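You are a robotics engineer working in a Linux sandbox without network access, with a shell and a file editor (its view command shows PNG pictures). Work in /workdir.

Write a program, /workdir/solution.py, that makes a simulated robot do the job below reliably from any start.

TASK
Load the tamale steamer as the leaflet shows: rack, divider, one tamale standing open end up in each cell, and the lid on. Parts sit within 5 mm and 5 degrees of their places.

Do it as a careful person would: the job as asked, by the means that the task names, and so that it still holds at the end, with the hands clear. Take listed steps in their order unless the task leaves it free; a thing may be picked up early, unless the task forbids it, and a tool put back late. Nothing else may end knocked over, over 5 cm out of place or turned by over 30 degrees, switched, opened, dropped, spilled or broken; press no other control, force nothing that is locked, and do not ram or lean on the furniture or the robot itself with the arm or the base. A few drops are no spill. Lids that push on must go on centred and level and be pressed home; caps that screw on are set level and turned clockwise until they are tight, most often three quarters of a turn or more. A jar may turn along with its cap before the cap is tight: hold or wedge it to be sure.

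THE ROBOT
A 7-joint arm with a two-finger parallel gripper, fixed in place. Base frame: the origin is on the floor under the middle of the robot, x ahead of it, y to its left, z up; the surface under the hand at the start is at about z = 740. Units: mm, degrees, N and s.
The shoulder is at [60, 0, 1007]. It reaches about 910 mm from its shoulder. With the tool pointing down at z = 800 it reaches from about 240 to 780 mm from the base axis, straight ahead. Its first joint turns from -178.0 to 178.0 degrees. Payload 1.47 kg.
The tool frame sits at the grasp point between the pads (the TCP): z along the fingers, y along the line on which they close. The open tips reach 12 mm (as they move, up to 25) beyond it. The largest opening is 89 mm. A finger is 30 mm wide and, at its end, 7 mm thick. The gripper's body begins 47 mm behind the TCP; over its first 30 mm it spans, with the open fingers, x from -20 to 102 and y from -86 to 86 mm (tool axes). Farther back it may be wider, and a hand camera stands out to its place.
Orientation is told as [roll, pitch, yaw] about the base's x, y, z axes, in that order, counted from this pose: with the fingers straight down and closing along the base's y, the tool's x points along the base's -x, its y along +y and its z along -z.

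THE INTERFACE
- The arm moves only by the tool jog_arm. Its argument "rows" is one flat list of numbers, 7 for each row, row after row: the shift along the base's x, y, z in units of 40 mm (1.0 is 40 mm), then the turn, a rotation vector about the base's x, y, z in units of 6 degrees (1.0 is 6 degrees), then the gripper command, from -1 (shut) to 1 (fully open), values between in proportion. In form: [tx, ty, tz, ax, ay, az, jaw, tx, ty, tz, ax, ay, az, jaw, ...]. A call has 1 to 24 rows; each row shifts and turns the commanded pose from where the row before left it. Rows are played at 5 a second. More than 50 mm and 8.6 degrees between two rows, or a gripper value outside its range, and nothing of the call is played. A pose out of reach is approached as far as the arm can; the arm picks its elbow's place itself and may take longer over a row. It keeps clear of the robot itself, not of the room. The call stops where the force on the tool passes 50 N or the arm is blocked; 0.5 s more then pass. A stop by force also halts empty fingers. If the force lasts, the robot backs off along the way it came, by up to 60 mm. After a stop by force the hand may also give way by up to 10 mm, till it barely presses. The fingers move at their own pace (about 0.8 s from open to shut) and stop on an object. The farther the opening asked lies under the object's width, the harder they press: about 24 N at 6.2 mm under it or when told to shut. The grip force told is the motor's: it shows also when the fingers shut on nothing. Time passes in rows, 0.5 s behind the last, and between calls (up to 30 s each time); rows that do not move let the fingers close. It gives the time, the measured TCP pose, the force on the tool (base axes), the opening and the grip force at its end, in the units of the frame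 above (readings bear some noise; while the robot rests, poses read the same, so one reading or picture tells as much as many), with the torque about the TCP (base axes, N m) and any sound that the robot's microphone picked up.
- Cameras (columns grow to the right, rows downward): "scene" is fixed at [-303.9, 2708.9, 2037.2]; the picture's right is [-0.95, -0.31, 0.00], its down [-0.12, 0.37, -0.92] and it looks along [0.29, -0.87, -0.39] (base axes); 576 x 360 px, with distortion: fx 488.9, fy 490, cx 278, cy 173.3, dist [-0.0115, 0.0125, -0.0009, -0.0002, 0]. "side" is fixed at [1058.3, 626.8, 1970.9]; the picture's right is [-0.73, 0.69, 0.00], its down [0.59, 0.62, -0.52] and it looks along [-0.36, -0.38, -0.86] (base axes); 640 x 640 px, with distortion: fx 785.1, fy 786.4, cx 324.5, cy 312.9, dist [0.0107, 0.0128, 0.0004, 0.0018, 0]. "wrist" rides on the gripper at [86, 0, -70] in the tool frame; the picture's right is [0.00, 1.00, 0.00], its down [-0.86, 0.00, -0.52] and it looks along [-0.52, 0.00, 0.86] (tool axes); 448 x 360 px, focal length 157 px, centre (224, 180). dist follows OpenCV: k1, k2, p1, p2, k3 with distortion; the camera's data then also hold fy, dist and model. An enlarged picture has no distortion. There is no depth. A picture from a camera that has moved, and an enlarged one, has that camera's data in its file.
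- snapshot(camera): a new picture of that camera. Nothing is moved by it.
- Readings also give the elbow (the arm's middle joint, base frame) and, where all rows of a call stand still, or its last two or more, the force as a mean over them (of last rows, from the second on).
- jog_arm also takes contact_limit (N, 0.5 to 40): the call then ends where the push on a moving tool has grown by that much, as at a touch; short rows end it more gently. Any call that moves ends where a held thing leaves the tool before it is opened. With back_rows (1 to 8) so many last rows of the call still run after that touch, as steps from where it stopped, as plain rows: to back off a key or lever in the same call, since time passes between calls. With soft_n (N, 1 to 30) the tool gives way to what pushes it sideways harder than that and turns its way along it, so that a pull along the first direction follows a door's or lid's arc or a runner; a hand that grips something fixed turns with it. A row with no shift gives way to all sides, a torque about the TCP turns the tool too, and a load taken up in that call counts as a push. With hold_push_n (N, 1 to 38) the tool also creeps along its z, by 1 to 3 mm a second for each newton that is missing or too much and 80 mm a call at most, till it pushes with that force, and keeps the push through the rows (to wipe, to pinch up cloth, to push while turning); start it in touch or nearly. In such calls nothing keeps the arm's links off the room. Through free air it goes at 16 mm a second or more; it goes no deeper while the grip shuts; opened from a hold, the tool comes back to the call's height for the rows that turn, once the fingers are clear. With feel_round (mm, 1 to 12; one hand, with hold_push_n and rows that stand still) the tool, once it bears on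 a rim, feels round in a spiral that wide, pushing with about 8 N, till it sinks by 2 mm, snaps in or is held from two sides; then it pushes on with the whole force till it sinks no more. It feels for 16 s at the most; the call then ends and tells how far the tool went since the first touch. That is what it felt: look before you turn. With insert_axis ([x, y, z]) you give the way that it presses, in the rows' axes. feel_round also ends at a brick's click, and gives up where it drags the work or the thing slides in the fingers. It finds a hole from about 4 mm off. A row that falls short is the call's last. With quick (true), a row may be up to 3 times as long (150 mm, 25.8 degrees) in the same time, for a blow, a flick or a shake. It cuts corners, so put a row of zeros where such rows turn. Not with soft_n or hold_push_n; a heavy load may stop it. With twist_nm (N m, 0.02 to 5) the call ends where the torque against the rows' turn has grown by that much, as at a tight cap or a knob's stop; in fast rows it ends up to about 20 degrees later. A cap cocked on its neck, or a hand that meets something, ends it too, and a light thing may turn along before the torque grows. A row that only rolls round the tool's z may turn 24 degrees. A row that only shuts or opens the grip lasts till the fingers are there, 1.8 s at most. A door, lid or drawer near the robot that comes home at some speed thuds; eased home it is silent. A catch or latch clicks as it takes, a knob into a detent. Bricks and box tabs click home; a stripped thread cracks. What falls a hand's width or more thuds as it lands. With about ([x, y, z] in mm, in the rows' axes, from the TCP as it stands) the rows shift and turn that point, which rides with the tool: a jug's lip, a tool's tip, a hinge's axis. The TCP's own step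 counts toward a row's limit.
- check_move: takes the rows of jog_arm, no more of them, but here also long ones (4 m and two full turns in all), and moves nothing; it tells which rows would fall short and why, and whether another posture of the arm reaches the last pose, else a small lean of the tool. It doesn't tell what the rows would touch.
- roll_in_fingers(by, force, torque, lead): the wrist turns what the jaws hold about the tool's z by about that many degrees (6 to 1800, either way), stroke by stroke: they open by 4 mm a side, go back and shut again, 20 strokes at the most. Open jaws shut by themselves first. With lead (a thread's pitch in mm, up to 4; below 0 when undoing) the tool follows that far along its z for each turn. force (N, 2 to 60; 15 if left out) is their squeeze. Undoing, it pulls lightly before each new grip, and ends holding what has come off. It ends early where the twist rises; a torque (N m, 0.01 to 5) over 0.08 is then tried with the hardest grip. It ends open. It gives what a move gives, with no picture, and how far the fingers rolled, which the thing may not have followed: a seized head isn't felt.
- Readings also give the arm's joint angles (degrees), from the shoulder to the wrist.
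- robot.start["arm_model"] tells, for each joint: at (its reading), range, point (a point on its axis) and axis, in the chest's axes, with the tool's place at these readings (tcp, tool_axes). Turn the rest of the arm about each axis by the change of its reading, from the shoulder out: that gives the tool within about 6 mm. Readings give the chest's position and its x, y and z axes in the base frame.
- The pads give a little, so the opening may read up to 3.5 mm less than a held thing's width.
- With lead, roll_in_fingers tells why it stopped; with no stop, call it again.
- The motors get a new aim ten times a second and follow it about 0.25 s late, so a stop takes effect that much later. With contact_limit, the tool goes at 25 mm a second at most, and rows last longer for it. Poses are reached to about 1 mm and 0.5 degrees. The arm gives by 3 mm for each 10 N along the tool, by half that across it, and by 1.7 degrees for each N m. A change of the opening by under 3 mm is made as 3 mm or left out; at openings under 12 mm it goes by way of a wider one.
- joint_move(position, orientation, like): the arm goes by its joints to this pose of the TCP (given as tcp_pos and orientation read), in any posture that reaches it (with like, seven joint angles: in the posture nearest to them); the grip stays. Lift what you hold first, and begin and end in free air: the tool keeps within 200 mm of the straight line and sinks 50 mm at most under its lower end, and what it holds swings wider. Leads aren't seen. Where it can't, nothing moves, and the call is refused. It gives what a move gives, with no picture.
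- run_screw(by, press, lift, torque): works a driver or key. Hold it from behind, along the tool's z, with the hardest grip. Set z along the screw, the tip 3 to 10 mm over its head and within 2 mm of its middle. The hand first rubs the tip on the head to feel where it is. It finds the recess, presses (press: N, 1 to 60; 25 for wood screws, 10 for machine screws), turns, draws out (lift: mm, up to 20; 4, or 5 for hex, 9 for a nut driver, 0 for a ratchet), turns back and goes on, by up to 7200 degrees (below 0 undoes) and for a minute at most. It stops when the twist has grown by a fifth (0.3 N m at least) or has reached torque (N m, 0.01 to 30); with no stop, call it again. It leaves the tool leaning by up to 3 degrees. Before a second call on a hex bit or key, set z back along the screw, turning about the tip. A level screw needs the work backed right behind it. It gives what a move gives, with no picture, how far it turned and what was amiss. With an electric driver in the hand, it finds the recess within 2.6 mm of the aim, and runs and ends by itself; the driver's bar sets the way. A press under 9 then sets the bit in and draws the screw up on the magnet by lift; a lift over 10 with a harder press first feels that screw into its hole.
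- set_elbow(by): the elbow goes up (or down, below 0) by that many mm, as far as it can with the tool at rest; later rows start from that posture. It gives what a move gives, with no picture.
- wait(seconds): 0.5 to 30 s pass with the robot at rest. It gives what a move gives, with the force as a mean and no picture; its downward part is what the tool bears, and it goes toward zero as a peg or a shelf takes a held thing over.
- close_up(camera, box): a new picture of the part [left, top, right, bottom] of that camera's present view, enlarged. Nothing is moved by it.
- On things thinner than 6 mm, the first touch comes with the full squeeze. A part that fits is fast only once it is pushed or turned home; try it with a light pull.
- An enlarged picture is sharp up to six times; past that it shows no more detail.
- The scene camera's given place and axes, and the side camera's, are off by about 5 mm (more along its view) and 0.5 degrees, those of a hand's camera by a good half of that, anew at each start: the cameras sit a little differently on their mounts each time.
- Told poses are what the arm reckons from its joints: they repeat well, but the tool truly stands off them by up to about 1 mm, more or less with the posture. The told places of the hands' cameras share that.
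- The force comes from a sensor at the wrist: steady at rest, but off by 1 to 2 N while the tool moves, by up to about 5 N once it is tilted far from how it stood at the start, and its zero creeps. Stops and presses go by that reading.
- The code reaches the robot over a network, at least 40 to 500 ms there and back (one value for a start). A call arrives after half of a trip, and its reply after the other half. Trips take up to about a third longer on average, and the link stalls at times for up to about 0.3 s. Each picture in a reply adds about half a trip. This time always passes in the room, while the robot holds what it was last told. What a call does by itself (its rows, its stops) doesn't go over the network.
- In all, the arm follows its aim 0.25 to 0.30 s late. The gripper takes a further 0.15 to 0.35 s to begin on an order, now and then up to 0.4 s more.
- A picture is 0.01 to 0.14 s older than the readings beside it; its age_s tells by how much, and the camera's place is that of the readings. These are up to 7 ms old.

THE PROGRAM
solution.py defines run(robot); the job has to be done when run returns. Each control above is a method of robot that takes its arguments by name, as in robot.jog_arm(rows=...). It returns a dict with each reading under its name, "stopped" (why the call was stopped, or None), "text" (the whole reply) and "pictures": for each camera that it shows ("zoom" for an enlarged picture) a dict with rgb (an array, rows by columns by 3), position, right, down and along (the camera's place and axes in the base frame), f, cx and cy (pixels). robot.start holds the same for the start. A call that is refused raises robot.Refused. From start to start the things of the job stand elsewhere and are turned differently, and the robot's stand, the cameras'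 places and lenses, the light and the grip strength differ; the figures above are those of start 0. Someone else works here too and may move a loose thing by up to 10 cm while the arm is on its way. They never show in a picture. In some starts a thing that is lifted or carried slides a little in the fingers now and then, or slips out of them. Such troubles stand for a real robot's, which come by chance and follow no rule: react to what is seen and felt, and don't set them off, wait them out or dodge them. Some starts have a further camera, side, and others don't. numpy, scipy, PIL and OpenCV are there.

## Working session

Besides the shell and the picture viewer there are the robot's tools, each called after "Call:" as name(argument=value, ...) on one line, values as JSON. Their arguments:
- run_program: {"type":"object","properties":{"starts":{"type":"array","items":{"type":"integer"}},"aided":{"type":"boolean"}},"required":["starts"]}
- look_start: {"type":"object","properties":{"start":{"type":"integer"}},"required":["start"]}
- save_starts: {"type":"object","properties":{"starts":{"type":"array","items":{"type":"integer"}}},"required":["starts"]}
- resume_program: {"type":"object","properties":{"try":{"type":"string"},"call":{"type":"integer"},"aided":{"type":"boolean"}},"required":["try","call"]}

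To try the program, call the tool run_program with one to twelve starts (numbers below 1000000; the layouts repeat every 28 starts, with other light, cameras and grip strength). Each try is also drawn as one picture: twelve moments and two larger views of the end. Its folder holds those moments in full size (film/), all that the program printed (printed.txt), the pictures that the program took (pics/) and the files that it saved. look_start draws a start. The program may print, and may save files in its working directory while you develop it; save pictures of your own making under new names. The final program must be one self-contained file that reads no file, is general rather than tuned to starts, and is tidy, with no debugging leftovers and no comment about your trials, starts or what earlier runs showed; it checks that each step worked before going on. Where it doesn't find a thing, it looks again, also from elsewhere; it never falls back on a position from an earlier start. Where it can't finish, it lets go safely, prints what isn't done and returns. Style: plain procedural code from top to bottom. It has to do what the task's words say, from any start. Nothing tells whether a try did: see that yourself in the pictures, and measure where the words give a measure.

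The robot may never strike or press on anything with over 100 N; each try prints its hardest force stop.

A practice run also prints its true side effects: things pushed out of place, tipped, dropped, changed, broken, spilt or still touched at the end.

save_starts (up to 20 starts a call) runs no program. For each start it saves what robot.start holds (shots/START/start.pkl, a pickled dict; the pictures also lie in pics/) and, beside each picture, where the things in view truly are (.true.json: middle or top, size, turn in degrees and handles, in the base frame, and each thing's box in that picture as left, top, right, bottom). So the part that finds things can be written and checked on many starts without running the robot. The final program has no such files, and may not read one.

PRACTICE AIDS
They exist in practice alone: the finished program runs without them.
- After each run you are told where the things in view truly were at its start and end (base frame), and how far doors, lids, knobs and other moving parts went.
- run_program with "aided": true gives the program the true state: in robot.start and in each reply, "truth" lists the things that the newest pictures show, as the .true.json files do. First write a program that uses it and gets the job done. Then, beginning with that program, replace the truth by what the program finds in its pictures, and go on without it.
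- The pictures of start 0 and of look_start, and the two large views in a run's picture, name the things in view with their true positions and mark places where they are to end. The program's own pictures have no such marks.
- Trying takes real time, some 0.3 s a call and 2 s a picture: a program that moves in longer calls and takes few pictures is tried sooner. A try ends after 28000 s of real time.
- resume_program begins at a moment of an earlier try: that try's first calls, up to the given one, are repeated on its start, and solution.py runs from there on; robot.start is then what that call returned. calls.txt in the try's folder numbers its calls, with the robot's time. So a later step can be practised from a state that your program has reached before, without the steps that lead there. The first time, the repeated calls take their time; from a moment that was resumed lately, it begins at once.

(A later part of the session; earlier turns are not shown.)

```bash
cd /workdir && cat src/30_shapes.py src/40_vision.py
```

```text
# ---------------------------------------------------------------- outlines
# An outline is a stack of short pieces (n x 2 x 3) in the thing's own frame, as seen from an eye.

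def loop(points):
    return np.stack([points, np.roll(points, -1, 0)], 1)


def line(start, end, count):
    points = np.linspace(start, end, count + 1)
    return np.stack([points[:-1], points[1:]], 1)


def rod(start, end, radius, eye, count):
    """The two edges of a round bar."""
    axis = np.subtract(end, start) / np.linalg.norm(np.subtract(end, start))
    across = np.cross(axis, eye - start)
    distance = np.linalg.norm(across)
    if distance < 2 * radius:
        return np.zeros((0, 2, 3))
    near = radius / distance
    return np.vstack([line(start, end, count)
                      + near * (near * np.cross(across, axis) + side * np.sqrt(1 - near ** 2) * across)
                      for side in (-1, 1)])


def pot_outline(eye):
    parts = [loop(circle(radius, POT_HEIGHT, 72)) for radius in (POT_RADIUS, POT_BORE)]
    for side in (-1, 1):
        bar = [(side * HANDLE_REACH, y, HANDLE_HEIGHT) for y in (-20, 20)]
        parts.append(rod(*bar, HANDLE_RADIUS, eye, 6))
        for y in (-1, 1):
            arm = [(side * x, y * half, HANDLE_HEIGHT) for x, half in ((102, 32.5), (118, 28.6))]
            parts.append(rod(*arm, HANDLE_RADIUS, eye, 4))
    return np.vstack(parts)


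def rack_holes():
    return np.vstack([circle(radius, RACK_DECK, count) for radius, count in RACK_HOLE_RINGS])


def crossing(pieces, eye, axis, level):
    """Where the sight line of each piece passes through a plane; NaN if it doesn't."""
    middles = pieces.mean(1)
    share = (level - middles[:, axis]) / (eye[axis] - middles[:, axis] + 1e-9)
    return middles + np.where((share > 0) & (share < 1), share, np.nan)[:, None] * (eye - middles)


def deck_outline(eye):
    """The rack without its holes, which looks the same however it is turned about its post."""
    post = rod((0, 0, 45), (0, 0, RACK_HEIGHT - 12), POST_RADIUS, eye, 10)
    hidden = np.hypot(*crossing(post, eye, 2, RACK_DECK)[:, :2].T) < RACK_RADIUS
    return np.vstack([loop(circle(RACK_RADIUS, RACK_DECK - DECK_THICKNESS * (eye[2] < RACK_DECK), 60)), post[~hidden]])


def rack_outline(eye):
    """From above, the rack shows its holes; from the side or from below, its legs."""
    if eye[2] - RACK_DECK > 0.3 * np.linalg.norm(eye):
        spokes = circle(RACK_HOLE_RADIUS, 0, 3)
        hole = np.stack([spokes + np.cross([0, 0, side * 0.1], spokes) for side in (-1, 1)], 1)
        return np.vstack([deck_outline(eye), (rack_holes()[:, None, None] + hole).reshape(-1, 2, 3)])
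    legs = np.vstack([rod(foot, foot + (0, 0, 19), LEG_RADIUS, eye, 5) for foot in circle(LEG_RING, 2, 6)])
    hidden = np.hypot(*crossing(legs, eye, 2, RACK_DECK)[:, :2].T) < RACK_RADIUS
    return np.vstack([deck_outline(eye), legs[~hidden]])


def divider_outline(eye):
    end, vanes = TUBE_HEIGHT * (eye[2] > 0), turned(np.eye(4), np.arange(CELLS) * CELL_ANGLE)
    parts = [loop(circle(radius, end, 16)) for radius in (TUBE_RADIUS, TUBE_BORE)]
    parts.append(rod((0, 0, VANE_HEIGHT + 5), (0, 0, TUBE_HEIGHT - 5), TUBE_RADIUS, eye, 4))
    for y in (-VANE_HALF, VANE_HALF):
        edges = [line((22, y, z), (VANE_RADIUS - 4, y, z), 7) for z in (0, VANE_HEIGHT)]
        edges.append(line((VANE_RADIUS, y, 5), (VANE_RADIUS, y, VANE_HEIGHT - 5), 4))
        parts += [apply(vane, np.vstack(edges)) for vane in vanes]
    pieces = np.vstack(parts)
    for vane in vanes:
        x, _, z = crossing(pieces @ vane[:3, :3], eye @ vane[:3, :3], 1, 0).T
        pieces = pieces[~((x > 0) & (x < VANE_RADIUS) & (z > 0) & (z < VANE_HEIGHT))]
    return pieces


def lid_outline(eye):
    return np.vstack([loop(circle(LID_RADIUS, LID_EDGE, 60)), loop(circle(KNOB_RADIUS, KNOB_EDGE, 30))])


def board_outline(eye):
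    corners = np.array([(1, 1, 1), (-1, 1, 1), (-1, -1, 1), (1, -1, 1)]) * (BOARD_HALF_X, BOARD_HALF_Y, BOARD_HEIGHT - 2)
    return np.vstack([line(start, end, 20) for start, end in loop(corners)])


def leaflet_outline(eye):
    foot = np.array([(0, -LEAFLET_HALF_WIDTH, 0), (0, LEAFLET_HALF_WIDTH, 0)])
    return np.vstack([line(*foot, 30), *(line(end, end + (LEAFLET_DEPTH, 0, LEAFLET_HEIGHT), 15) for end in foot)])


def oval(z, half_width, half_thickness, y=0.0):
    return circle(1, z, 36) * (half_width, half_thickness, 1) + (0, y, 0)


def tamale_outline(eye):
    """The husk's silhouette, the tie round it and the frayed rim. z runs to the open end and x along the width."""
    husk = np.vstack([oval(*section) for section in HUSK_SECTIONS])
    view = Rotation.align_vectors([[0, 0, 1]], [-eye])[0].apply(husk - eye)
    hull = loop(husk[ConvexHull(view[:, :2] / view[:, 2:]).vertices])
    hull = hull[hull[:, :, 2].min(1) < husk[-1, 2]]
    parts = [line(start, end, 1 + int(np.linalg.norm(end - start) / 4)) for start, end in hull]
    ties = [loop(oval(TIE[0] + z, *TIE[1:])) for z in (-TIE_HALF, TIE_HALF)]
    rim = apply(turn("z", 90), circle(1, 0, len(RIM_HEIGHTS))) * np.outer(RIM_HALF_WIDTHS, (1, 0.672, 0))
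    rim[:, 2] = RIM_HEIGHTS
    rims = [loop(rim * (width, thickness, 1)) for width, thickness in ((1.03, 1.045), (0.97, 0.955))]
    for pieces in ties + rims:
        sight = (eye - pieces[:, 0]) / np.linalg.norm(eye)
        outward = pieces[:, 0, :2] * (1, 2)
        facing = (outward * sight[:, :2]).sum(1) > 0.1 * np.linalg.norm(outward, axis=1)
        parts.append(pieces[facing | (pieces[:, 0, 2] > 0) & (sight[:, 2] > 0.15)])
    return np.vstack(parts)


OUTLINES = {"pot": pot_outline, "deck": deck_outline, "rack": rack_outline, "divider": divider_outline,
            "lid": lid_outline, "board": board_outline, "leaflet": leaflet_outline, "tamale": tamale_outline}


# ---------------------------------------------------------------- pictures

def camera_of(picture):
    camera = shift(*picture["position"])
    axes = np.transpose([picture[axis] for axis in ("right", "down", "along")])
    camera[:3, :3] = Rotation.from_matrix(axes).as_matrix()
    return {"camera": camera, "f": picture["f"], "centre": picture["cx"] + 1j * picture["cy"]}


def project(view, points):
    """Pixels, as complex numbers, of points in the base frame."""
    local = (points - view["camera"][:3, 3]) @ view["camera"][:3, :3]
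    return view["centre"] + view["f"] * (local[..., 0] + 1j * local[..., 1]) / np.maximum(local[..., 2], 1)


def point_at(view, pixel, z):
    """The point at height z that a pixel looks at."""
    slope = (pixel - view["centre"]) / view["f"]
    ray, eye = view["camera"][:3, :3] @ (slope.real, slope.imag, 1), view["camera"][:3, 3]
    return eye + ray * (z - eye[2]) / min(ray[2], -1e-3)


def sample(image, pixels):
    """The image's values at the pixels; zero outside it."""
    flat = pixels.reshape(-1, pixels.shape[-1])
    maps = flat.real.astype(np.float32), flat.imag.astype(np.float32)
    return cv2.remap(image, *maps, cv2.INTER_LINEAR).reshape(pixels.shape + image.shape[2:])


def cover(view, points, margin=2):
    """An image that is 1 within the hull of the points, widened by margin pixels, and 0 elsewhere."""
    pixels = project(view, points.reshape(-1, 3))
    corners = np.column_stack([pixels.real, pixels.imag]).round().clip(-2e4, 2e4).astype(np.int32)
    image = cv2.fillConvexPoly(np.zeros_like(view["free"]), cv2.convexHull(corners), 1)
    return cv2.dilate(image, np.ones((2 * margin + 1, 2 * margin + 1)))


def masked(view, keep):
    return {**view, "free": view["free"] * keep, "layers": {}}


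def read_view(world, picture):
    """Prepares a wrist picture: its camera, its edges, its yellowness and the part that the hand leaves free."""
    view = camera_of(picture)
    view["camera"] = nudge(view["camera"], world["mount"])
    rgb = picture["rgb"].astype(np.float32)
    shades = view["shades"] = cv2.GaussianBlur(np.log(rgb + 25), (0, 0), 1.0)
    slopes = (cv2.Scharr(shades, -1, 1, 0) + 1j * cv2.Scharr(shades, -1, 0, 1)) / 32
    power, doubled = (np.abs(slopes) ** 2).mean(2), (slopes ** 2).mean(2)
    view["floor"] = 6 * np.percentile(power, 25) + 5e-5
    view["slopes"] = np.dstack([power, doubled.real, doubled.imag]).astype(np.float32)
    view["edges"] = (view["slopes"][..., 1:] / (power + view["floor"])[..., None]).astype(np.float32)
    red, green, blue = np.moveaxis(cv2.GaussianBlur(np.log(rgb + 10), (0, 0), 1.2), 2, 0)
    view["yellow"] = green - blue - 0.6 * np.abs(red - green)
    view["free"] = np.pad(np.ones(np.subtract(power.shape, 10), np.float32), 5)
    tip, half = tip_reach(world["opening"]), world["opening"] / 2
    for side in (-1, 1):
        for levels in (((tip, half, half + 8), (tip - 12, half, half + 14), (tip - 40, half, half + 17)),
                       ((tip - 40, half, half + 20), (-60, 15, 85))):
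            corners = np.array([(x, side * y, z) for x in (-16, 16) for z, *ys in levels for y in ys])
            view = masked(view, 1 - cover(view, apply(world["tool"], corners)))
    return view


def new_edges(view):
    """An image of the edges that the first picture from the same place did not have."""
    before, kernel = view["first shades"], np.ones((5, 5), np.uint8)
    shades = view["shades"] - np.median(view["shades"] - before, (0, 1))
    change = np.maximum(shades - cv2.dilate(before, kernel), cv2.erode(before, kernel) - shades).max(2)
    changed = cv2.morphologyEx((change > 0.12).astype(np.float32), cv2.MORPH_OPEN, kernel[:3, :3])
    return np.linalg.norm(view["edges"], axis=2) ** 2 * cv2.dilate(changed, kernel)


def close_up(world, box):
    reply = world["robot"].close_up(camera="wrist", box=[int(round(edge)) for edge in box])
    return read_view(world, reply["pictures"]["zoom"])


def photograph(world, kind, pose, margin=14):
    """An enlarged wrist picture of a thing."""
    lens = {**world["lens"], "camera": world["tool"] @ world["lens"]["camera"]}
    pixels, size = project(lens, outline(lens, kind, pose)).ravel(), world["lens"]["size"]
    pixels = np.column_stack([pixels.real, pixels.imag]).clip(0, size)
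    low, high = pixels.min(0) - margin, pixels.max(0) + margin
    extent = size * np.clip(((high - low) / size).max(), 1 / 5, 1)
    corner = np.clip((low + high - extent) / 2, 0, size - extent)
    return close_up(world, [*corner, *(corner + extent)])


# ---------------------------------------------------------------- fitting outlines to pictures

def outline(view, kind, pose):
    """A thing's outline in the base frame, as the view's camera sees it."""
    return apply(pose, OUTLINES[kind]((inv(pose) @ view["camera"][:, 3])[:3]))


def pieces_in_view(view, pieces):
    """The middle pixel and the unit normal of each piece."""
    ends = project(view, pieces)
    way = ends[..., 1] - ends[..., 0]
    return ends.mean(-1), 1j * way / (np.abs(way) + 1e-6)


def agreement(view, pieces, offsets, blur):
    """For each offset of the pieces, the sum of the edge evidence along them and how many of them show."""
    if blur not in view["layers"]:
        edges = cv2.GaussianBlur(view["edges"], (0, 0), blur) if blur else view["edges"]
        view["layers"][blur] = np.dstack([edges * view["free"][..., None], view["free"]])
    axes, eye = view["camera"][:3, :3], view["camera"][:3, 3]
    middles, ways = [(part @ axes).T.astype(np.float32) for part in (pieces.mean(1) - eye, pieces[:, 1] - pieces[:, 0])]
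    sums = []
    for first in range(0, len(offsets), 300):
        x, y, z = middles[:, None] + (offsets[first:first + 300] @ axes).T.astype(np.float32)[..., None]
        x, y = x / np.maximum(z, 1), y / np.maximum(z, 1)
        values = cv2.remap(view["layers"][blur], x * float(view["f"]) + float(view["centre"].real),
                           y * float(view["f"]) + float(view["centre"].imag), cv2.INTER_LINEAR)
        u, v = ways[0] - x * ways[2], ways[1] - y * ways[2]
        evidence = (values[..., 0] * (v * v - u * u) - 2 * values[..., 1] * u * v) / (u * u + v * v + 1e-9)
        sums.append([evidence.sum(1), values[..., 2].sum(1)])
    return np.hstack(sums)


def match(views, kind, pose, offsets=np.zeros((1, 3)), blur=0.0, most=400, from_above=False):
    """How well a thing's outline fits the views, from 0 to 1, at each offset from a pose."""
    sums, count = 0, 0
    for view in views:
        pieces = outline({"camera": raised(pose, 1e4)} if from_above else view, kind, pose)
        pieces = pieces[np.linspace(0, len(pieces) - 1, min(most, len(pieces))).astype(int)]
        sums, count = sums + agreement(view, pieces, offsets, blur), max(count, len(pieces))
    return sums[0] / (sums[1] + 0.25 * count)


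def edge_offsets(view, middles, normals, reach):
    """How many pixels along its normal each piece has its likeliest edge, and that edge's weight."""
    steps = np.linspace(-reach - 0.5, reach + 0.5, int(4 * reach) + 3)
    pixels = middles[:, None] + steps * normals[:, None]
    power, real, imag = np.moveaxis(sample(view["slopes"], pixels), -1, 0)
    aligned = real * (normals ** 2).real[:, None] + imag * (normals ** 2).imag[:, None]
    strength = np.sqrt(np.maximum(power + aligned, 0))
    before, middle, after = strength[:, :-2], strength[:, 1:-1], strength[:, 2:]
    weight = np.maximum(aligned / (power + 2 * view["floor"]), 0) ** 2 * (sample(view["free"], pixels) > 0.99)
    weight = weight[:, 1:-1] * (middle > before) * (middle >= after) * np.exp(-(steps[1:-1] / reach) ** 2)
    peaks = steps[1:-1] + (steps[1] - steps[0]) * (after - before) / (2 * np.maximum(2 * middle - before - after, 1e-9))
    best = np.arange(len(weight)), weight.argmax(1)
    return peaks[best] * (weight[best] > 0), weight[best]


def refine(views, kind, pose, play, reaches=(6, 4, 3, 3, 2, 2, 1.5, 1.5)):
    """Draws a thing's outline onto the nearest edges. play tells how far each of nudge's six steps may be off."""
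    gone = np.zeros(6)
    for reach in reaches:
        curvature, pull = 10 * np.eye(6), -10 * gone
        for view in views:
            pieces = outline(view, kind, pose)
            middles, normals = pieces_in_view(view, pieces)
            offsets, weights = edge_offsets(view, middles, normals, reach)
            changes = np.array([nudge(pose, step) @ inv(pose) for step in np.diag([0, *play])[:, 1:] / 100])
            moved = project(view, apply(changes, pieces.mean(1)))
            rates = (100 * (moved[1:] - moved[0]) / (normals + 1e-9)).real
            curvature, pull = curvature + rates * weights @ rates.T, pull + rates @ (weights * offsets)
        step = np.linalg.solve(curvature, pull)
        gone, pose = gone + step, nudge(pose, step * play)
    return pose


def best_of(fits):
    return max(fits, key=lambda fit: fit[1])


def best_fit(views, kind, guesses, offsets, play, keep=3, blur=2.0):
    """Tries each guess at each offset and refines the best few. Returns the best pose and how well it fits."""
    scores = np.array([match(views, kind, guess, offsets, blur, 130) for guess in guesses])
    fits = [refine(views, kind, shift(*offsets[scores[k].argmax()]) @ guesses[k], play)
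            for k in np.argsort(-scores.max(1))[:keep]]
    qualities = [match(views, kind, fit)[0] for fit in fits]
    return fits[np.argmax(qualities)], max(qualities)
```

```bash
cd /workdir && cat src/50_finding.py
```

```text
# ---------------------------------------------------------------- finding things

# How far a thing may be off in nudge's six steps.
ON_LEVEL = np.array([8, 8, 0, 0, 0, 5.0])
NEARLY_LEVEL = np.array([8, 8, 1.5, 1, 1, 5.0])
ON_ITS_SIDE = np.array([8, 0.7, 8, 0.7, 5, 1.5])
ANY_WAY = np.array([6, 6, 6, 5, 5, 5.0])

# For the search of the whole table: the turns tried, the grid's step, the blur and the least fit that counts.
SWEEPS = {"leaflet": (range(-30, 31, 5), 12, 3.0, 0.6), "board": (range(-30, 31, 5), 12, 3.0, 0.5),
          "pot": ([0], 6, 1.5, 0.5), "lid": ([0], 6, 1.5, 0.6), "rack": ([0], 6, 1.5, 0.5),
          "divider": (np.arange(7) * CELL_ANGLE / 7, 7, 1.5, 0.33)}
ROUGH_SHAPES = {"rack": "deck"}
# The least fit that counts from close by.
FALLEN_FITS = {"rack": 0.45, "divider": 0.45, "lid": 0.5}
SURE_FIT = 0.55
CLOSE_FITS = {"rack": 0.3, "divider": 0.3, "lid": 0.3, "tamale": 0.22}


def tamales(world):
    return [name for name in world["things"] if kind_of(name) == "tamale"]


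def in_pot(world, pose):
    return apart(pose, world["things"]["pot"]) < POT_RADIUS


def support_at(world, point):
    """The height of the board or the table under a point."""
    x, y, _ = apply(inv(world["things"]["board"]), point[None])[0]
    return TABLE_Z + BOARD_HEIGHT * (abs(x) < BOARD_HALF_X and abs(y) < BOARD_HALF_Y)


def seats(world, kind, cells=range(CELLS)):
    """The poses that the leaflet gives a part, with all the turns in which it looks the same."""
    pot, deck = world["things"]["pot"], POT_FLOOR + RACK_DECK
    if kind == "rack":
        return turned(raised(pot, POT_FLOOR), (0, 180))
    if kind == "divider":
        return turned(raised(pot, deck), 180 + np.arange(CELLS) * CELL_ANGLE)
    if kind == "lid":
        return turned(raised(pot, POT_HEIGHT - LID_LIP), range(0, 360, 15))
    return [pot @ turn("z", cell * CELL_ANGLE) @ upright(CELL_RADIUS, 0, deck + TAMALE_LENGTH / 2, yaw)
            for cell in cells for yaw in (0, 180)]


def seated(world, name, cells=range(CELLS)):
    """Whether a part was last seen in its place."""
    kind, pose = kind_of(name), world["things"][name]
    if kind == "lid":
        pose = pose @ turn("z", heading(world["things"]["pot"][:, 0]) - heading(pose[:, 0]))
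    misses = np.array([mismatch(pose, seat) for seat in seats(world, kind, cells)])
    return bool((misses < (3.5, 3.0)).all(1).any())


def within_rim(world, view):
    return masked(view, cover(view, apply(world["things"]["pot"], circle(POT_BORE, POT_HEIGHT, 36)), 0))


def off_rim(world, view):
    """The view without the edges of the pot's rim."""
    outer, inner = [cover(view, apply(world["things"]["pot"], circle(radius, POT_HEIGHT, 72)), 0)
                    for radius in (POT_RADIUS + 3, POT_BORE - 3)]
    return {**masked(view, 1 - outer + inner), "edges": view["edges"] * (1 - outer + inner)[..., None]}


def beside(world, views, names):
    """The views without the pot or the lid, whose round edges are easily taken for the rack's."""
    for name in set(names) & set(world["things"]):
        radius, heights = {"pot": (POT_RADIUS, (0, POT_HEIGHT)), "lid": (LID_RADIUS, (0, LID_EDGE))}[name]
        body = apply(world["things"][name], np.vstack([circle(radius, z, 36) for z in heights]))
        views = [masked(view, 1 - cover(view, body)) for view in views]
    return views


def table_places(step, nearest=220):
    places = grid(900, step) + SHOULDER + (0, 0, TABLE_Z)
    return places[places[:, 0] > nearest]


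def sweep_table(world, views, kind):
    """Finds an upright thing where it was before, or else anywhere on the table. Returns its pose, or None."""
    yaws, step, blur, least = SWEEPS[kind]
    shape, play = ROUGH_SHAPES.get(kind, kind), ANY_WAY if kind in HOLDS else ON_LEVEL
    views = beside(world, views, {"pot", "lid"} - {kind} if kind in HOLDS else ())
    if kind in world["things"]:
        pose, quality = best_fit(views, shape, [world["things"][kind]], grid(6, 2), play, blur=1.0)
        if quality > least + 0.1:
            return pose
    places = table_places(step, 500 if kind == "leaflet" else 220)
    if kind == "board":
        places = places[apply(inv(world["things"]["leaflet"]), places)[:, 0] < 0]
    scores = np.array([match(views, shape, turn("z", yaw), places, blur, 56, from_above=True) for yaw in yaws])
    fits = []
    for _ in range(6):
        k, place = np.unravel_index(scores.argmax(), scores.shape)
        scores[:, np.linalg.norm(places - places[place], axis=1) < 35] = -1
        guesses = turned(upright(*places[place], yaws[k]), range(-60, 61, 4) if kind == "pot" else (-4, 0, 4))
        fits.append(best_fit(views, shape, guesses, grid(1.5 * step, step / 3), play, keep=1, blur=1.0))
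    pose, quality = best_of(fits)
    return pose if quality > least else None


def view_from_above(world, pose, height, angles):
    """Takes the camera over a pose, with its side turned by the first of the angles that the arm can manage."""
    for angle in angles:
        for lean in (0, 10, 20, 30):
            side = upright(*pose[:3, 3], bearing(pose) + angle)
            tool = side @ shift(0, 0, height) @ hand_down(0, lean) @ shift(-50, 0, 0)
            if room(world, [tool], world["opening"])[0] > 25:
                return travel(world, tool)
    raise Mishap("the camera can't be brought over a thing")


def look_from_two_sides(world, spot, height, margin=4):
    """Two close views of what lies within a hand's width of a spot."""
    views = []
    for side in (-1, 1):
        view_from_above(world, spot, height, (75 * side, 45 * side, 15 * side))
        views.append(photograph(world, "pot", raised(spot, -POT_HEIGHT), margin))
    return views


def fit_closely(views, kind, pose):
    """Fits a steel part, which may be a little off this pose and turned about its own axis, to close views."""
    play = NEARLY_LEVEL if tilt(pose) < 3 else ANY_WAY
    guesses = turned(pose, np.arange(-25, 26, 5) if kind == "divider" else (-1, 0, 1))
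    pose, quality = best_fit(views, ROUGH_SHAPES.get(kind, kind), guesses, grid(14, 2), play)
    if kind == "rack":
        return best_fit(views, kind, turned(pose, np.arange(-90, 90, 1.5)), grid(3, 1), play)
    return pose, quality


def tumbled(kind, leans, step, rolls=(0,)):
    """Poses of a part that leans in any direction, in steps of some degrees, with its broadest part on the origin."""
    middle = shift(0, 0, -{"rack": RACK_DECK, "divider": VANE_HEIGHT / 2, "lid": LID_EDGE}[kind])
    return [turn("z", yaw) @ turn("y", lean) @ turn("z", 180 + roll) @ middle for lean in leans for roll in rolls
            for yaw in np.linspace(0, 360, 1 + int(360 / step * np.sin(np.radians(lean))), endpoint=False)]


def grounded(kind, poses):
    """The poses moved up or down until the thing just touches the height 0."""
    return [raised(pose, -underside(kind, pose)) for pose in poses]


def search_poses(views, kind, guesses, places):
    """Tries each guess at each place and refines the likeliest. Returns the best pose and how well it fits."""
    shape, peaks = ROUGH_SHAPES.get(kind, kind), []
    blur = 4 * views[0]["f"] / np.linalg.norm(places.mean(0) - views[0]["camera"][:3, 3])
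    for guess in guesses:
        scores = match(views, shape, guess, places, blur, 64, from_above=True)
        peaks.append((scores.max(), shift(*places[scores.argmax()]) @ guess))
    nearby = np.vstack([grid(9, 3) + (0, 0, z) for z in range(-12, 13, 4)])
    fits = [best_fit(views, shape, [nudge(pose, (0, 0, 0, *lean)) for lean in grid(6, 4)], nearby, ANY_WAY, 2, blur / 2)
            for _, pose in sorted(peaks, key=lambda peak: -peak[0])[:24]]
    return best_of(fit_closely(views, kind, pose) for pose, _ in sorted(fits, key=lambda fit: -fit[1])[:12])


def changed_spots(views, count):
    """The places where the table has most changed since it was first seen."""
    places, edges, showing, spots = table_places(10), 0, 0.3, []
    for view in views:
        layers = cv2.GaussianBlur(np.dstack([new_edges(view) * view["free"], view["free"]]), (0, 0), 16)
        values = sample(layers, project(view, places + (0, 0, 60)))
        edges, showing = edges + values[:, 0], showing + values[:, 1]
    for _ in range(count):
        spots.append(places[np.argmax(edges / showing)])
        edges[np.linalg.norm(places - spots[-1], axis=1) < 130] = 0
    return spots


def find_fallen_part(world, kind, table_views, pot_views):
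    """Finds a steel part that lies in any way: in or on the pot, on the table, or leaning on something."""
    rolls = np.arange(4 if kind == "divider" else 1) * CELL_ANGLE / 4
    places = np.vstack([grid(66 if z < 140 else 110, 10) + world["things"]["pot"][:3, 3] + (0, 0, z)
                        for z in range(30, 200, 11)])
    pot_views = [off_rim(world, view) for view in pot_views]
    fits = [search_poses(pot_views, kind, tumbled(kind, range(0, 89, 11), 11, rolls), places)]
    for spot in changed_spots(table_views, 3):
        if best_of(fits)[1] > SURE_FIT:
            break
        views = beside(world, look_from_two_sides(world, raised(shift(*spot), 60), 270, margin=35), ["pot", "lid"])
        for guesses in (tumbled(kind, RESTING_TILTS[kind], 5), tumbled(kind, range(0, 155, 11), 11, rolls)):
            if guesses and best_of(fits)[1] <= SURE_FIT:
                fits.append(search_poses(views, kind, grounded(kind, guesses), spot + grid(130, 8)))
    pose, quality = best_of(fits)
    if quality < FALLEN_FITS[kind]:
        raise Mishap(f"the {kind} is not to be seen")
    return pose


def husk_in(world, view):
    """An image that is 1 where the view has the colour of a corn husk."""
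    husk = (view["yellow"] > world["white"] + 0.22).astype(np.float32)
    return cv2.morphologyEx(husk, cv2.MORPH_CLOSE, np.ones((3, 3)))


def husk_share(world, views, pose):
    """How much of a tamale's picture has the husk's colour."""
    covers = [cover(view, outline(view, "tamale", pose), 0) * view["free"] for view in views]
    husk = sum((area * husk_in(world, view)).sum() for area, view in zip(covers, views))
    return husk / (sum(area.sum() for area in covers) + 1)


def add_tamale(world, pose):
    world["seen"] += 1
    world["things"][f"tamale {world['seen']}"] = pose


def stray_husk(world, views, tried):
    """The view and the pixel of the thickest patch of husk that no known tamale explains, or None."""
    patches = []
    for view in views:
        left = husk_in(world, view) * view["free"]
        for name in ("leaflet", *tamales(world)):
            left *= 1 - cover(view, outline(view, kind_of(name), world["things"][name]))
        for point in tried:
            left *= 1 - cover(view, point + circle(45, 0, 12))
        depths = cv2.distanceTransform(left.astype(np.uint8), cv2.DIST_L2, 3)
        for row, column in zip(*np.nonzero((depths == cv2.dilate(depths, np.ones((9, 9)))) & (depths > 2))):
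            point = point_at(view, column + 1j * row, TABLE_Z + 30)
            thickness = depths[row, column] * np.linalg.norm(point - view["camera"][:3, 3]) / view["f"]
            if thickness > 9 and point[0] > 180 and 200 < np.linalg.norm((point - SHOULDER)[:2]) < 900:
                patches.append((thickness, view, column + 1j * row))
    return max(patches, key=lambda patch: patch[0])[1:] if patches else None


def find_flat_tamales(world, views):
    """Finds the tamales that lie flat on the board or on the table."""
    tried = []
    while len(tamales(world)) < CELLS and len(tried) < 25 and (patch := stray_husk(world, views, tried)):
        point = point_at(*patch, TABLE_Z + 30)
        point = point_at(*patch, support_at(world, point) + TAMALE_THICKNESS / 2)
        guesses = [lying(*point, yaw) for yaw in range(0, 360, 12)]
        pose, quality = best_fit(views, "tamale", guesses, grid(50, 4), ON_ITS_SIDE, blur=1.5)
        known = any(apart(pose, world["things"][name]) < 30 for name in tamales(world))
        if quality > 0.33 and husk_share(world, views, pose) > 0.75 and not known:
            add_tamale(world, pose)
        else:
            tried.append(point)


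def find_stray_tamales(world, views):
    """Looks closely, from two sides, at each patch of husk that is left, for a tamale that lies in any way."""
    tried = []
    while len(tamales(world)) < CELLS and len(tried) < 4 and (patch := stray_husk(world, views, tried)):
        inside = in_pot(world, shift(*point_at(*patch, TABLE_Z + 125)))
        heights = TABLE_Z + (np.arange(85, 166, 10) if inside else np.arange(16, 77, 10))
        spot = shift(*point_at(*patch, heights.mean()))
        close_views = look_from_two_sides(world, spot, 190)
        offsets = np.vstack([grid(49, 7) + point_at(*patch, z) - spot[:3, 3] for z in heights])
        guesses = [lying(*spot[:3, 3], yaw, pitch, roll) for pitch in (-30, -15, 0, 15, 30, 50, 70, 90)
                   for yaw in range(0, 360, 15) for roll in (0, 90)]
        pose, quality = best_fit(close_views, "tamale", guesses, offsets, ANY_WAY, keep=10, blur=3.0)
        guesses = [guess for end in turned(pose, (0, 180), "x") for guess in turned(end, range(0, 360, 20))]
        pose, quality = best_fit(close_views, "tamale", guesses, grid(6, 3), ANY_WAY, keep=6)
        if tilt(pose) < 5 and not inside:
            foot = support_at(world, pose[:3, 3])
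            pose = upright(*pose[:2, 3], foot + TAMALE_LENGTH / 2, heading(pose[:, 0]))
            pose, quality = best_fit(close_views, "tamale", turned(pose, (0, 180)), grid(6, 1.5), ON_LEVEL)
        known = any(mismatch(pose, world["things"][name])[0] < 22 for name in tamales(world))
        if quality > 0.3 and husk_share(world, close_views, pose) > 0.6 and not known:
            add_tamale(world, pose)
        else:
            tried.append(spot[:3, 3])


def note_pose(world, name, pose):
    """Takes note of where a thing is; what is packed goes with the pot."""
    for part in world["packed"] if name == "pot" else []:
        world["things"][part] = pose @ inv(world["things"]["pot"]) @ world["things"][part]
    world["things"][name] = pose


def look_into_pot(world, height=115):
    """Measures the pot from two sides, and the tamales that stand in its cells. Returns the views."""
    views = look_from_two_sides(world, raised(world["things"]["pot"], POT_HEIGHT), height)
    pose, quality = best_fit(views, "pot", turned(world["things"]["pot"], (-3, 0, 3)), grid(10, 2), ON_LEVEL)
    for name in tamales(world):
        if in_pot(world, world["things"][name]):
            del world["things"][name]
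    if quality > 0.45:
        note_pose(world, "pot", pose)
    inner = [within_rim(world, view) for view in views]
    for cell in range(CELLS if "divider" in world["packed"] else 0):
        guesses = [guess for seat in seats(world, "tamale", [cell]) for guess in turned(seat, (-8, 0, 8))]
        pose, quality = best_fit(inner, "tamale", guesses, grid(8, 1.5), ON_LEVEL, blur=1.0)
        if quality > 0.3 and husk_share(world, inner, pose) > 0.4:
            add_tamale(world, pose)
    world["checked"] = True
    return views


def survey(world):
    """Looks the table over, from other places than the last time, and finds all but the tamales. Returns the views."""
    reach, swing = ((500, -8), (420, 8))[world["surveys"] % 2]
    world["surveys"] += 1
    views = []
    for angle in (36, 3, -35):
        travel(world, shift(*SHOULDER) @ turn("z", angle + swing) @ shift(reach, 0, TABLE_Z + 450) @ hand_down(0, 15))
        views.append(close_up(world, np.tile(world["lens"]["size"], 2) * (0.138, 0, 0.862, 0.723)))
        views[-1]["first shades"] = world["first shades"].setdefault((reach, angle), views[-1]["shades"])
    for kind in SWEEPS:
        if kind in world["packed"]:
            continue
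        if (pose := sweep_table(world, views, kind)) is not None:
            note_pose(world, kind, pose)
        elif kind not in world["things"] and kind not in world["places"]:
            raise Mishap(f"the {kind} is not to be seen")
    world["places"] = world["places"] or {part: world["things"][part] for part in HOLDS}
    return views


def find_everything(world):
    table_views = beside(world, survey(world), ["pot"])
    for name in tamales(world):
        del world["things"][name]
    find_flat_tamales(world, table_views)
    fallen = [part for part in HOLDS if part not in world["things"]]
    pot_views = look_into_pot(world, 190 if fallen else 115)
    for part in fallen:
        world["things"][part] = find_fallen_part(world, part, table_views, pot_views)
    if "divider" in world["packed"] and not in_pot(world, world["things"]["lid"]):
        find_stray_tamales(world, [within_rim(world, view) for view in pot_views] + table_views)


def calibrate(world):
    """Finds the camera's white from the rack's deck, and how it sits on the hand from the deck's holes."""
    views = survey(world)
    rack, holes = world["things"]["rack"], rack_holes()
    deck = apply(rack, circle(66, RACK_DECK, 24))
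    shades = np.hstack([sample(view["yellow"], project(view, deck)) for view in views])
    world["white"] = np.median(shades[shades != 0])
    views, fits = [], []
    for yaw, lean in ((-90, 25), (-90, 0), (0, 0), (90, 0), (90, 25)):
        tool = upright(*rack[:3, 3], bearing(rack) + yaw) @ shift(-lean, 0, 215) @ hand_down(0, lean)
        if room(world, [tool], world["opening"])[0] > 20:
            travel(world, tool)
            views.append(photograph(world, "rack", rack))
            rack = inspect(world, "rack", rack, views[-1])
            fits.append(rack)
    seen = [project(view, apply(fit, holes)) for view, fit in zip(views, fits)]

    def errors(values):
        points = apply(nudge(rack, values[6:]), holes)
        misses = np.hstack([project({**view, "camera": nudge(view["camera"], values[:6])}, points) - pixels
                            for view, pixels in zip(views, seen)])
        height = points[:, 2].mean() - TABLE_Z - RACK_DECK
        return np.r_[misses.real, misses.imag, values[:3], 10 * values[3:6], 3 * height]

    if len(views) < 3 or np.std((result := least_squares(errors, np.zeros(12))).fun) > 1.2:
        raise Mishap("the views of the rack don't agree")
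    world["mount"] = result.x[:6]


def inspect(world, name, pose, view=None):
    """Measures, from close by, a thing that should be at about this pose."""
    kind = kind_of(name)
    view = view or photograph(world, kind, pose)
    if kind != "lid" and in_pot(world, pose) and pose[2, 3] < TABLE_Z + 90:
        view = within_rim(world, view)
    if kind == "tamale":
        axis = "z" if tilt(pose) < 45 else "y" if abs(pose[2, 1]) > 0.7 else "x"
        ends = turned(pose, (0, 180), axis) if 60 < tilt(pose) < 120 else [pose]
        guesses = [guess for end in ends for side in turned(end, (0, 180)) for guess in turned(side, (-6, 0, 6), axis)]
        play = ON_LEVEL if tilt(pose) < 3 else ON_ITS_SIDE if abs(pose[2, 1]) > 0.995 else ANY_WAY / 2
        pose, quality = best_fit([view], kind, guesses, grid(10, 1.5), play)
    else:
        pose, quality = fit_closely([view], kind, pose)
    if quality < CLOSE_FITS[kind]:
        raise Mishap(f"the {kind} is not where it should be")
    return pose


def inspect_grip(world):
    """Measures how the carried thing sits in the fingers: it may have slid or swung between the pads."""
    kind, tool, pose = kind_of(world["held"]), world["tool"], world["tool"] @ world["grip"]
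    views = [photograph(world, kind, pose)]
    across = world["grip"][1, :3] ** 2
    play = np.r_[1.5 - 0.5 * across, 0.3 + 1.2 * across]
    if kind != "tamale":
        play[5] = 3
    guesses = turned(pose, {"rack": range(-90, 90, 2), "divider": range(-24, 25, 2)}.get(kind, [0]))
    pose, quality = best_fit(views, kind, guesses, np.zeros((1, 3)), 0.7 * play, keep=5)
    pads = tool @ shift(0, 0, 12)
    guesses = [swung @ inv(pads) @ pose for swung in turned(pads, np.arange(-15, 16, 1.5), "y")]
    slid, slid_quality = best_fit(views, kind, guesses, grid(14, 1, (tool[:3, 0], tool[:3, 2])), play, keep=6, blur=1.5)
    if max(quality, slid_quality) < CLOSE_FITS[kind]:
        raise Mishap(f"the {kind} is not in the fingers as it should be")
    world["grip"] = inv(tool) @ (slid if slid_quality > quality + 0.04 else pose)


def inspect_pot(world):
    """Makes sure, with a thing held over it, that the pot is still in its place."""
    kind, pot = kind_of(world["held"]), world["things"]["pot"]
    view = photograph(world, "pot", pot, margin=4)
    if kind != "divider":
        view = masked(view, 1 - cover(view, outline(view, kind, world["tool"] @ world["grip"]), 3))
    shares = []
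    for reach in (2, 12):
        pose = best_fit([view], "pot", [pot], grid(reach, 1), ON_LEVEL * reach / 15, blur=1.0)[0]
        evidence, showing = agreement(view, outline(view, "pot", pose), np.zeros((1, 3)), 0.0)[:, 0]
        shares.append((evidence + 3) / (showing + 5))
    if shares[0] < max(0.3, shares[1] - 0.15):
        raise Mishap("the pot is not where it was")
```

```bash
cd /workdir && cat src/60_job.py
```

```text
# ---------------------------------------------------------------- planning a move

def post_grasps(height, leans):
    """Tool poses in a steel part's frame that take its post, tube or knob, in groups by their lean."""
    return [[shift(0, 0, height + 12 * np.sin(np.radians(lean))) @ hand_down(yaw, lean) @ shift(0, 0, -12)
             for yaw in range(0, 360, 15)] for lean in leans]


def edge_grasps(kind):
    """Tool poses in a part's frame that take the rack's deck between two legs, or a vane by its lower corner."""
    if kind == "rack":
        pads = [turn("z", 30 + 60 * k) @ shift(76, 0, RACK_DECK - DECK_THICKNESS / 2) @ turn("x", 90) for k in range(6)]
        leans = ((90,), (70, 110))
    else:
        pads = [turn("z", cell * CELL_ANGLE) @ shift(70, 0, 19) for cell in range(CELLS)]
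        leans = ((130,), (110,), (150,), (90,))
    return [[pad @ hand_down(90 + 90 * side, side * lean) @ shift(0, 0, -12)
             for pad in pads for side in (-1, 1) for lean in group] for group in leans]


def end_grasps():
    """Tool poses in a tamale's frame that take its open end by the flat sides."""
    return [[shift(0, 0, 32) @ hand_down(yaw, side * lean) @ shift(0, 0, -13) for yaw in (0, 180) for side in (-1, 1)]
            for lean in (0, 10, 20)]


def side_grasps():
    """Tool poses in a tamale's frame that take it by the middle, leaning from its open end."""
    return [[shift(0, 0, 3) @ hand_down(yaw, lean) @ shift(0, 0, -14.5) for yaw in range(0, 360, 90)]
            for lean in (70, 75, 80, 85, 90)]


def width_in(kind, grasp):
    """The width of a thing between the fingers."""
    if kind == "tamale":
        return round(TAMALE_THICKNESS + (TAMALE_WIDTH - TAMALE_THICKNESS) * abs(grasp[0, 1]))
    return HOLDS[kind][1] if np.hypot(*(grasp @ (0, 0, 12, 1))[:2]) < 40 else DECK_THICKNESS


def backed_off(tools, distance):
    """Tool poses moved as nearly upwards as is possible between their own fingers."""
    tools = np.array(tools)
    way = (0, 0, 1) - tools[..., :3, 1] * tools[..., 2:3, 1]
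    tools[..., :3, 3] += distance * way / np.maximum(np.linalg.norm(way, axis=-1, keepdims=True), 0.5)
    return tools


def headroom(world, kind, pose):
    """How far a thing is lifted from a pose to be clear of its neighbours, or of the pot's rim."""
    return max(45, TABLE_Z + POT_HEIGHT + 20 - underside(kind, pose)) if in_pot(world, pose) else 50


def hand_room(world, name, tools, width, height):
    """The clearance of the barely open hand at each tool pose and on its way up from there."""
    gaps = room(world, tools, width + 5.5, [name])
    for distance in (height, height / 2):
        left = gaps > 0
        gaps[left] = np.minimum(gaps[left], room(world, backed_off(tools[left], distance), width + 5.5, [name]))
    return gaps


def plan(world, name, grasp_groups, goals, merits, margin):
    """The best grasp, from the first group that allows any, and the goal to go with it; None if there is none."""
    kind, pose, goals = kind_of(name), world["things"][name], np.array(goals)
    for grasps in grasp_groups if len(goals) else []:
        options = []
        for grasp in grasps:
            if (pose @ grasp)[2, 2] > -0.5:
                continue
            width = width_in(kind, grasp)
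            tools = [pose @ grasp @ shift(0, 0, -back) for back in (0, APPROACH / 2, APPROACH)]
            gap = room(world, [*tools, raised(tools[0], headroom(world, kind, pose))], width + 5.5, [name]).min()
            if gap < 0:
                continue
            gaps = hand_room(world, name, goals @ grasp, width, max(90, headroom(world, kind, goals[0])))
            wrists = np.abs(inverse(world["arm"], [pose @ grasp, *goals @ grasp])[0][:, 6])
            scores = min(gap, 8) + np.minimum(gaps, 3 * margin) + merits - 0.02 * wrists[0] - 0.04 * wrists[1:]
            options += [(score, grasp, goal) for score, goal in zip(scores[gaps > margin], goals[gaps > margin])]
        if options:
            return max(options, key=lambda option: option[0])[1:]
    return None


def free_poses(world, name, poses, margin):
    """Those of the poses in which a thing is well clear of the others, and its gaps there."""
    spheres, poses = load_spheres(kind_of(name)), np.array(poses)
    gaps = gap_to_things(world, apply(poses, spheres[:, :3]), spheres[:, 3], (name, "board", "table"))
    return poses[gaps > margin], gaps[gaps > margin]


def plan_standing_up(world, name, grasp_groups):
    """A tamale is stood up on the board, where it can then be taken from above."""
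    board, steps = world["things"]["board"], range(-120, 121, 40)
    goals, gaps = free_poses(world, name, [board @ upright(x, y, BOARD_HEIGHT + TAMALE_LENGTH / 2, yaw)
                                           for x in steps for y in steps for yaw in range(0, 360, 20)], 20)
    next_gaps = [hand_room(world, name, goals @ grasp, 55, 80) for grasp in end_grasps()[0][::2]]
    gaps = np.minimum(gaps, np.maximum(*next_gaps))
    merits = np.minimum(gaps, 35) - 0.03 * np.linalg.norm(goals[:, :2, 3] - world["things"][name][:2, 3], axis=1)
    return plan(world, name, grasp_groups, goals[gaps > 10], merits[gaps > 10], 12)


def awkward_grasps(world, name):
    """The few grasps that best suit a tamale which lies askew or hemmed in, be it off its middle or by the tips."""
    holds = np.array([(z, lean, yaw, depth) for z in (-36, -20, 3, 20, 34) for lean in range(-170, 181, 10)
                      for yaw in range(0, 360, 10) for depth in (14.5, 19) if z * np.cos(np.radians(lean)) > 20
                      or abs(z * np.cos(np.radians(lean))) < 20 and 45 < abs(lean) < 135])
    grasps = np.array([shift(0, 0, z) @ hand_down(yaw, lean) @ shift(0, 0, -depth) for z, lean, yaw, depth in holds])
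    tools, gaps = world["things"][name] @ grasps, np.full(len(holds), -np.inf)
    widths = np.array([width_in("tamale", grasp) for grasp in grasps])
    for width in set(widths):
        chosen = (widths == width) & (tools[:, 2, 2] < -0.5)
        gaps[chosen] = room(world, tools[chosen], width + 5.5, [name])
    z, lean, yaw, depth = holds.T
    merits = (np.minimum(gaps, 4) - np.abs(z) / 20 - np.abs(np.abs(lean) - 90) / 40 - np.abs(wrap(yaw, 90)) / 15
              - depth / 3 - tools[:, 2, 2])
    return [[grasps[k]] for k in np.argsort(-merits) if gaps[k] > 0][:25]


def plan_laying_down(world, name):
    """A tamale that can't be stood up as it lies is laid on the board, within easy reach, open end away."""
    sides = grounded("tamale", [lying(0, 0, 0, 0, 0, roll) for roll in range(0, 360, 45)])
    places = [world["things"]["board"] @ upright(x, y, BOARD_HEIGHT + 2, yaw)
              for x in range(-90, 91, 30) for y in range(-120, 121, 20) for yaw in (0, 25)]
    goals, gaps = free_poses(world, name, [place @ side for place in places for side in sides], 14)
    reaches = np.linalg.norm(goals[:, :2, 3] - SHOULDER[:2], axis=1)
    merits = np.minimum(gaps, 30) - np.abs(reaches - 520) / 10 + 15 * np.abs(goals[:, 2, 1])
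    return plan(world, name, awkward_grasps(world, name), goals, merits, 2)


def plan_tamale(world, name):
    """An upright tamale goes into the first free cell, or is set right in its own; any other goes via the board."""
    pose, places = world["things"][name], [seats(world, "tamale", [cell])[0] for cell in range(CELLS)]
    others = [world["things"][other] for other in tamales(world) if other != name]
    free = [cell for cell in range(CELLS) if all(apart(places[cell], other) > 35 for other in others)]
    own = [cell for cell in free if apart(places[cell], pose) < 25]
    if tilt(pose) > 35:
        return plan_standing_up(world, name, side_grasps()) or plan_laying_down(world, name)
    return (plan(world, name, end_grasps(), seats(world, "tamale", (own + free)[:1]), np.array([8, 0]), 1)
            or plan_standing_up(world, name, awkward_grasps(world, name)))


def plan_setting_out(world, name, grasp_groups, poses):
    """A part is set down, turned as in one of the poses, on the stretch of table where the parts first stood."""
    corners = np.array([place[:3, 3] for place in world["places"].values()])
    spots = [np.array([a, b, 4 - a - b]) @ corners / 4 for a in range(5) for b in range(5 - a)]
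    goals, gaps = free_poses(world, name, [upright(x, y, TABLE_Z, yaw) @ pose for pose in grounded(name, poses)
                                           for x, y, _ in spots for yaw in range(0, 360, 20)], 15)
    reaches = np.linalg.norm(goals[:, :2, 3] - SHOULDER[:2], axis=1)
    merits = np.minimum(gaps, 40) - np.abs(reaches - 540) / 5 - 20 * goals[:, 0, 2]
    return plan(world, name, grasp_groups, goals, merits, 8)


def plan_part(world, name):
    """An upright steel part goes into its place. Any other is stood up first, or else laid where it can be."""
    grasp_groups = post_grasps(HOLDS[name][0], range(0, 41, 5))
    if tilt(world["things"][name]) < 8 and (choice := plan(world, name, grasp_groups, seats(world, name), 0, 3)):
        return choice
    if name == "lid":
        return plan_setting_out(world, name, grasp_groups, [np.eye(4)])
    count = 6 if name == "rack" else CELLS
    on_its_side = turned(turn("y", RESTING_TILTS[name][0]), 180 + np.arange(count) * 360 / count)
    groups = grasp_groups + post_grasps(*SIDE_HOLDS[name])
    groups.sort(key=lambda grasps: round(4 * (world["things"][name] @ grasps)[:, 2, 2].min()))
    return (plan_setting_out(world, name, groups, [np.eye(4)])
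            or plan_setting_out(world, name, edge_grasps(name), on_its_side))


def plan_move(world, name):
    """The grasp and the goal of a thing's next move; None if it can't be taken."""
    return plan_tamale(world, name) if kind_of(name) == "tamale" else plan_part(world, name)


# ---------------------------------------------------------------- handling

def best_opening(world, name, tool, width):
    """The opening that leaves the fingers most room between a thing and its neighbours."""
    return max((width + extra for extra in (30, 22, 15, 10, 5.5)),
               key=lambda opening: min((opening - width) / 2, room(world, [tool], opening, [name])[0]))


def pinch_gently(world, width):
    """Closes on a tamale just firmly enough to carry it: a hard grip would crush it."""
    opening, squeeze = world["opening"], world["squeezes"].get(width, 3.9)
    for _ in range(6):
        set_opening(world, width - squeeze)
        if 3.3 < world["grip force"] < 8:
            world["squeezes"][width] = squeeze
            return
        squeeze += np.clip((5.3 - world["grip force"]) / 3, -2, 1.2)
        set_opening(world, opening)
    raise Mishap("the tamale can't be gripped gently")


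def take_hold(world, name, tool, width):
    """Goes from just short of a thing to the tool pose, makes sure that the thing is still there, and grips it."""
    kind, pose = kind_of(name), world["things"][name]
    if jog(world, tool, 8, contact_limit=3) and mismatch(world["tool"], tool)[0] > 3:
        raise Mishap(f"the fingers touched something on their way to the {kind}")
    if tilt(pose) < 100 and not in_pot(world, pose) and apart(inspect(world, name, pose), pose) > 5:
        raise Mishap(f"the {kind} has moved")
    if kind == "tamale":
        pinch_gently(world, width)
    else:
        set_opening(world, 0)
        if abs(world["opening"] - width + 1.5) > 4:
            raise Mishap(f"the fingers missed the {kind}")


def pick_up(world, name, grasp):
    kind, pose = kind_of(name), world["things"][name]
    tool, width = pose @ grasp, width_in(kind, grasp)
    opening = best_opening(world, name, tool, width)
    travel(world, tool @ shift(0, 0, -APPROACH))
    set_opening(world, opening)
    try:
        take_hold(world, name, tool, width)
    except Mishap:
        set_opening(world, opening)
        jog(world, tool @ shift(0, 0, -APPROACH), 15)
        raise
    world.update(held=name, width=width, grip=inv(grasp), home=world["things"].pop(name))
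    if jog(world, raised(world["aim"], headroom(world, kind, pose)), 15):
        raise Mishap(f"the {kind} caught on something")


def lower(world, goal):
    """Lowers the carried thing until it is borne. Returns how far above the goal it came to rest."""
    tool = goal @ inv(world["grip"])
    touch = {"tamale": 2.5, "rack": 4, "divider": 8, "lid": 6}[kind_of(world["held"])]
    if not jog(world, raised(tool, 7), 8, contact_limit=touch):
        jog(world, raised(tool, -12), 1.2, contact_limit=touch)
    return world["tool"][2, 3] - tool[2, 3]


def let_go(world, goal):
    name, world["held"] = world["held"], None
    world["things"][name] = goal
    set_opening(world, best_opening(world, name, world["tool"], world["width"]))
    if jog(world, backed_off(world["tool"], 90), 15):
        raise Mishap("the hand caught on something")


def come_alongside(world, tool):
    """Raises a load beside the pot, over the middle of the table, to cross the rim on the level from there."""
    side = np.sign(world["tool"][1, 3] - world["things"]["pot"][1, 3])
    distance = 145 if kind_of(world["held"]) == "tamale" else 225
    middle = raised(world["things"]["pot"], tool[2, 3] - TABLE_Z)[:3, 3]
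    points = [middle + (turn("z", side * angle) @ (distance, 0, 0, 0))[:3] for angle in range(45, 121, 15)]
    for point in sorted(points, key=lambda point: abs(point[0] - 570)):
        gate = shift(*(point - tool[:3, 3])) @ tool
        if room(world, [gate], world["opening"])[0] > 20:
            return travel(world, gate)


def put_down(world, goal):
    kind = kind_of(world["held"])
    above = raised(goal, headroom(world, kind, goal))
    if in_pot(world, goal) and not in_pot(world, world["home"]):
        come_alongside(world, above @ inv(world["grip"]))
    travel(world, above @ inv(world["grip"]))
    if kind in HOLDS and not in_pot(world, goal):
        lower(world, goal)
        return let_go(world, goal)
    for _ in range(3):
        inspect_grip(world)
        if in_pot(world, goal):
            inspect_pot(world)
        travel(world, above @ inv(world["grip"]))
        if -9 < lower(world, goal) < 4.5:
            return let_go(world, goal)
        jog(world, above @ inv(world["grip"]), 15)
    raise Mishap(f"the {kind} doesn't go down into its place")


def move(world, name, choice):
    """Looks at a thing from close by and, unless it is in its place, takes it where the plan says."""
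    travel(world, world["things"][name] @ choice[0] @ shift(0, 0, -APPROACH))
    world["things"][name] = inspect(world, name, world["things"].pop(name))
    if seated(world, name):
        return
    if not (choice := plan_move(world, name)):
        raise Mishap(f"the {kind_of(name)} can't be taken as it lies")
    grasp, goal = choice
    world["checked"] = False
    pick_up(world, name, grasp)
    put_down(world, goal)
    if in_pot(world, goal):
        world["things"][name] = inspect(world, name, world["things"].pop(name))


def back_off(world):
    """After a mishap: returns what is held to where it came from, and takes the hand clear."""
    if world["held"]:
        jog(world, raised(world["tool"], 15), 15)
        try:
            put_down(world, world["home"])
        except Mishap:
            if world["held"]:
                jog(world, raised(world["tool"], -250), 5, contact_limit=4)
                let_go(world, world["tool"] @ world["grip"])
    jog(world, backed_off(world["tool"], np.clip(TABLE_Z + 260 - world["tool"][2, 3], 0, 150)), 20)
    set_opening(world, FULL_OPENING)


# ---------------------------------------------------------------- the job

def fit_part(world, name):
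    """Puts the rack, the divider or the lid in its place."""
    for _ in range(6):
        if seated(world, name):
            return world["packed"].append(name)
        if not (choice := plan_move(world, name)):
            raise Mishap(f"the {name} can't be taken as it lies")
        move(world, name, choice)
    raise Mishap(f"the {name} doesn't sit right")


def fill_cells(world):
    """Stands a tamale in each cell. Strays in the pot go first, then the one that is upright, then the nearest."""
    for _ in range(6 * CELLS):
        poses = {name: world["things"][name] for name in tamales(world) if not seated(world, name)}
        order = sorted(poses, key=lambda name: (not in_pot(world, poses[name]), -round(poses[name][2, 3] / 25),
                                                np.linalg.norm(poses[name][:2, 3])))
        if order:
            name, choice = next(((name, choice) for name in order if (choice := plan_move(world, name))), (None, None))
            if not name:
                raise Mishap("no tamale is left that can be taken")
            move(world, name, choice)
        elif len(tamales(world)) < CELLS:
            raise Mishap("a tamale is missing")
        elif not world["checked"]:
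            look_into_pot(world)
        else:
            return
    raise Mishap("the tamales don't stay in their places")


def persist(world, step, *arguments):
    """Does a step; after each mishap it backs off, finds everything anew and goes on from there."""
    for attempt in range(12):
        try:
            if attempt and step not in (calibrate, find_everything):
                find_everything(world)
            return step(world, *arguments)
        except (Mishap, world["robot"].Refused) as mishap:
            print(f"Mishap: {mishap}.")
            back_off(world)
    raise Mishap("it went wrong too often")


def run(robot):
    world = {"robot": robot, "arm": read_arm_model(robot.start), "things": {}, "places": {}, "packed": [], "held": None, "jaw": 1.0,
             "mount": np.zeros(6), "white": None, "seen": 0, "surveys": 0, "first shades": {},
             "squeezes": {}, "checked": False}
    note(world, robot.start)
    picture = robot.start["pictures"]["wrist"]
    world["lens"] = {**camera_of(picture), "size": np.array(picture["rgb"].shape[1::-1])}
    world["lens"]["camera"] = inv(world["tool"]) @ world["lens"]["camera"]
    left = ["rack", "divider", "tamales", "lid"]
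    try:
        jog(world, raised(world["tool"], max(0, TABLE_Z + 360 - world["tool"][2, 3])))
        persist(world, calibrate)
        persist(world, find_everything)
        while left:
            if left[0] == "tamales":
                persist(world, fill_cells)
            else:
                persist(world, fit_part, left[0])
            left.pop(0)
        jog(world, raised(world["tool"], 60))
        print("The steamer is loaded.")
    except (Mishap, robot.Refused) as mishap:
        print(f"Stopped, as {mishap}. Not done: {', '.join(left)}.")
```

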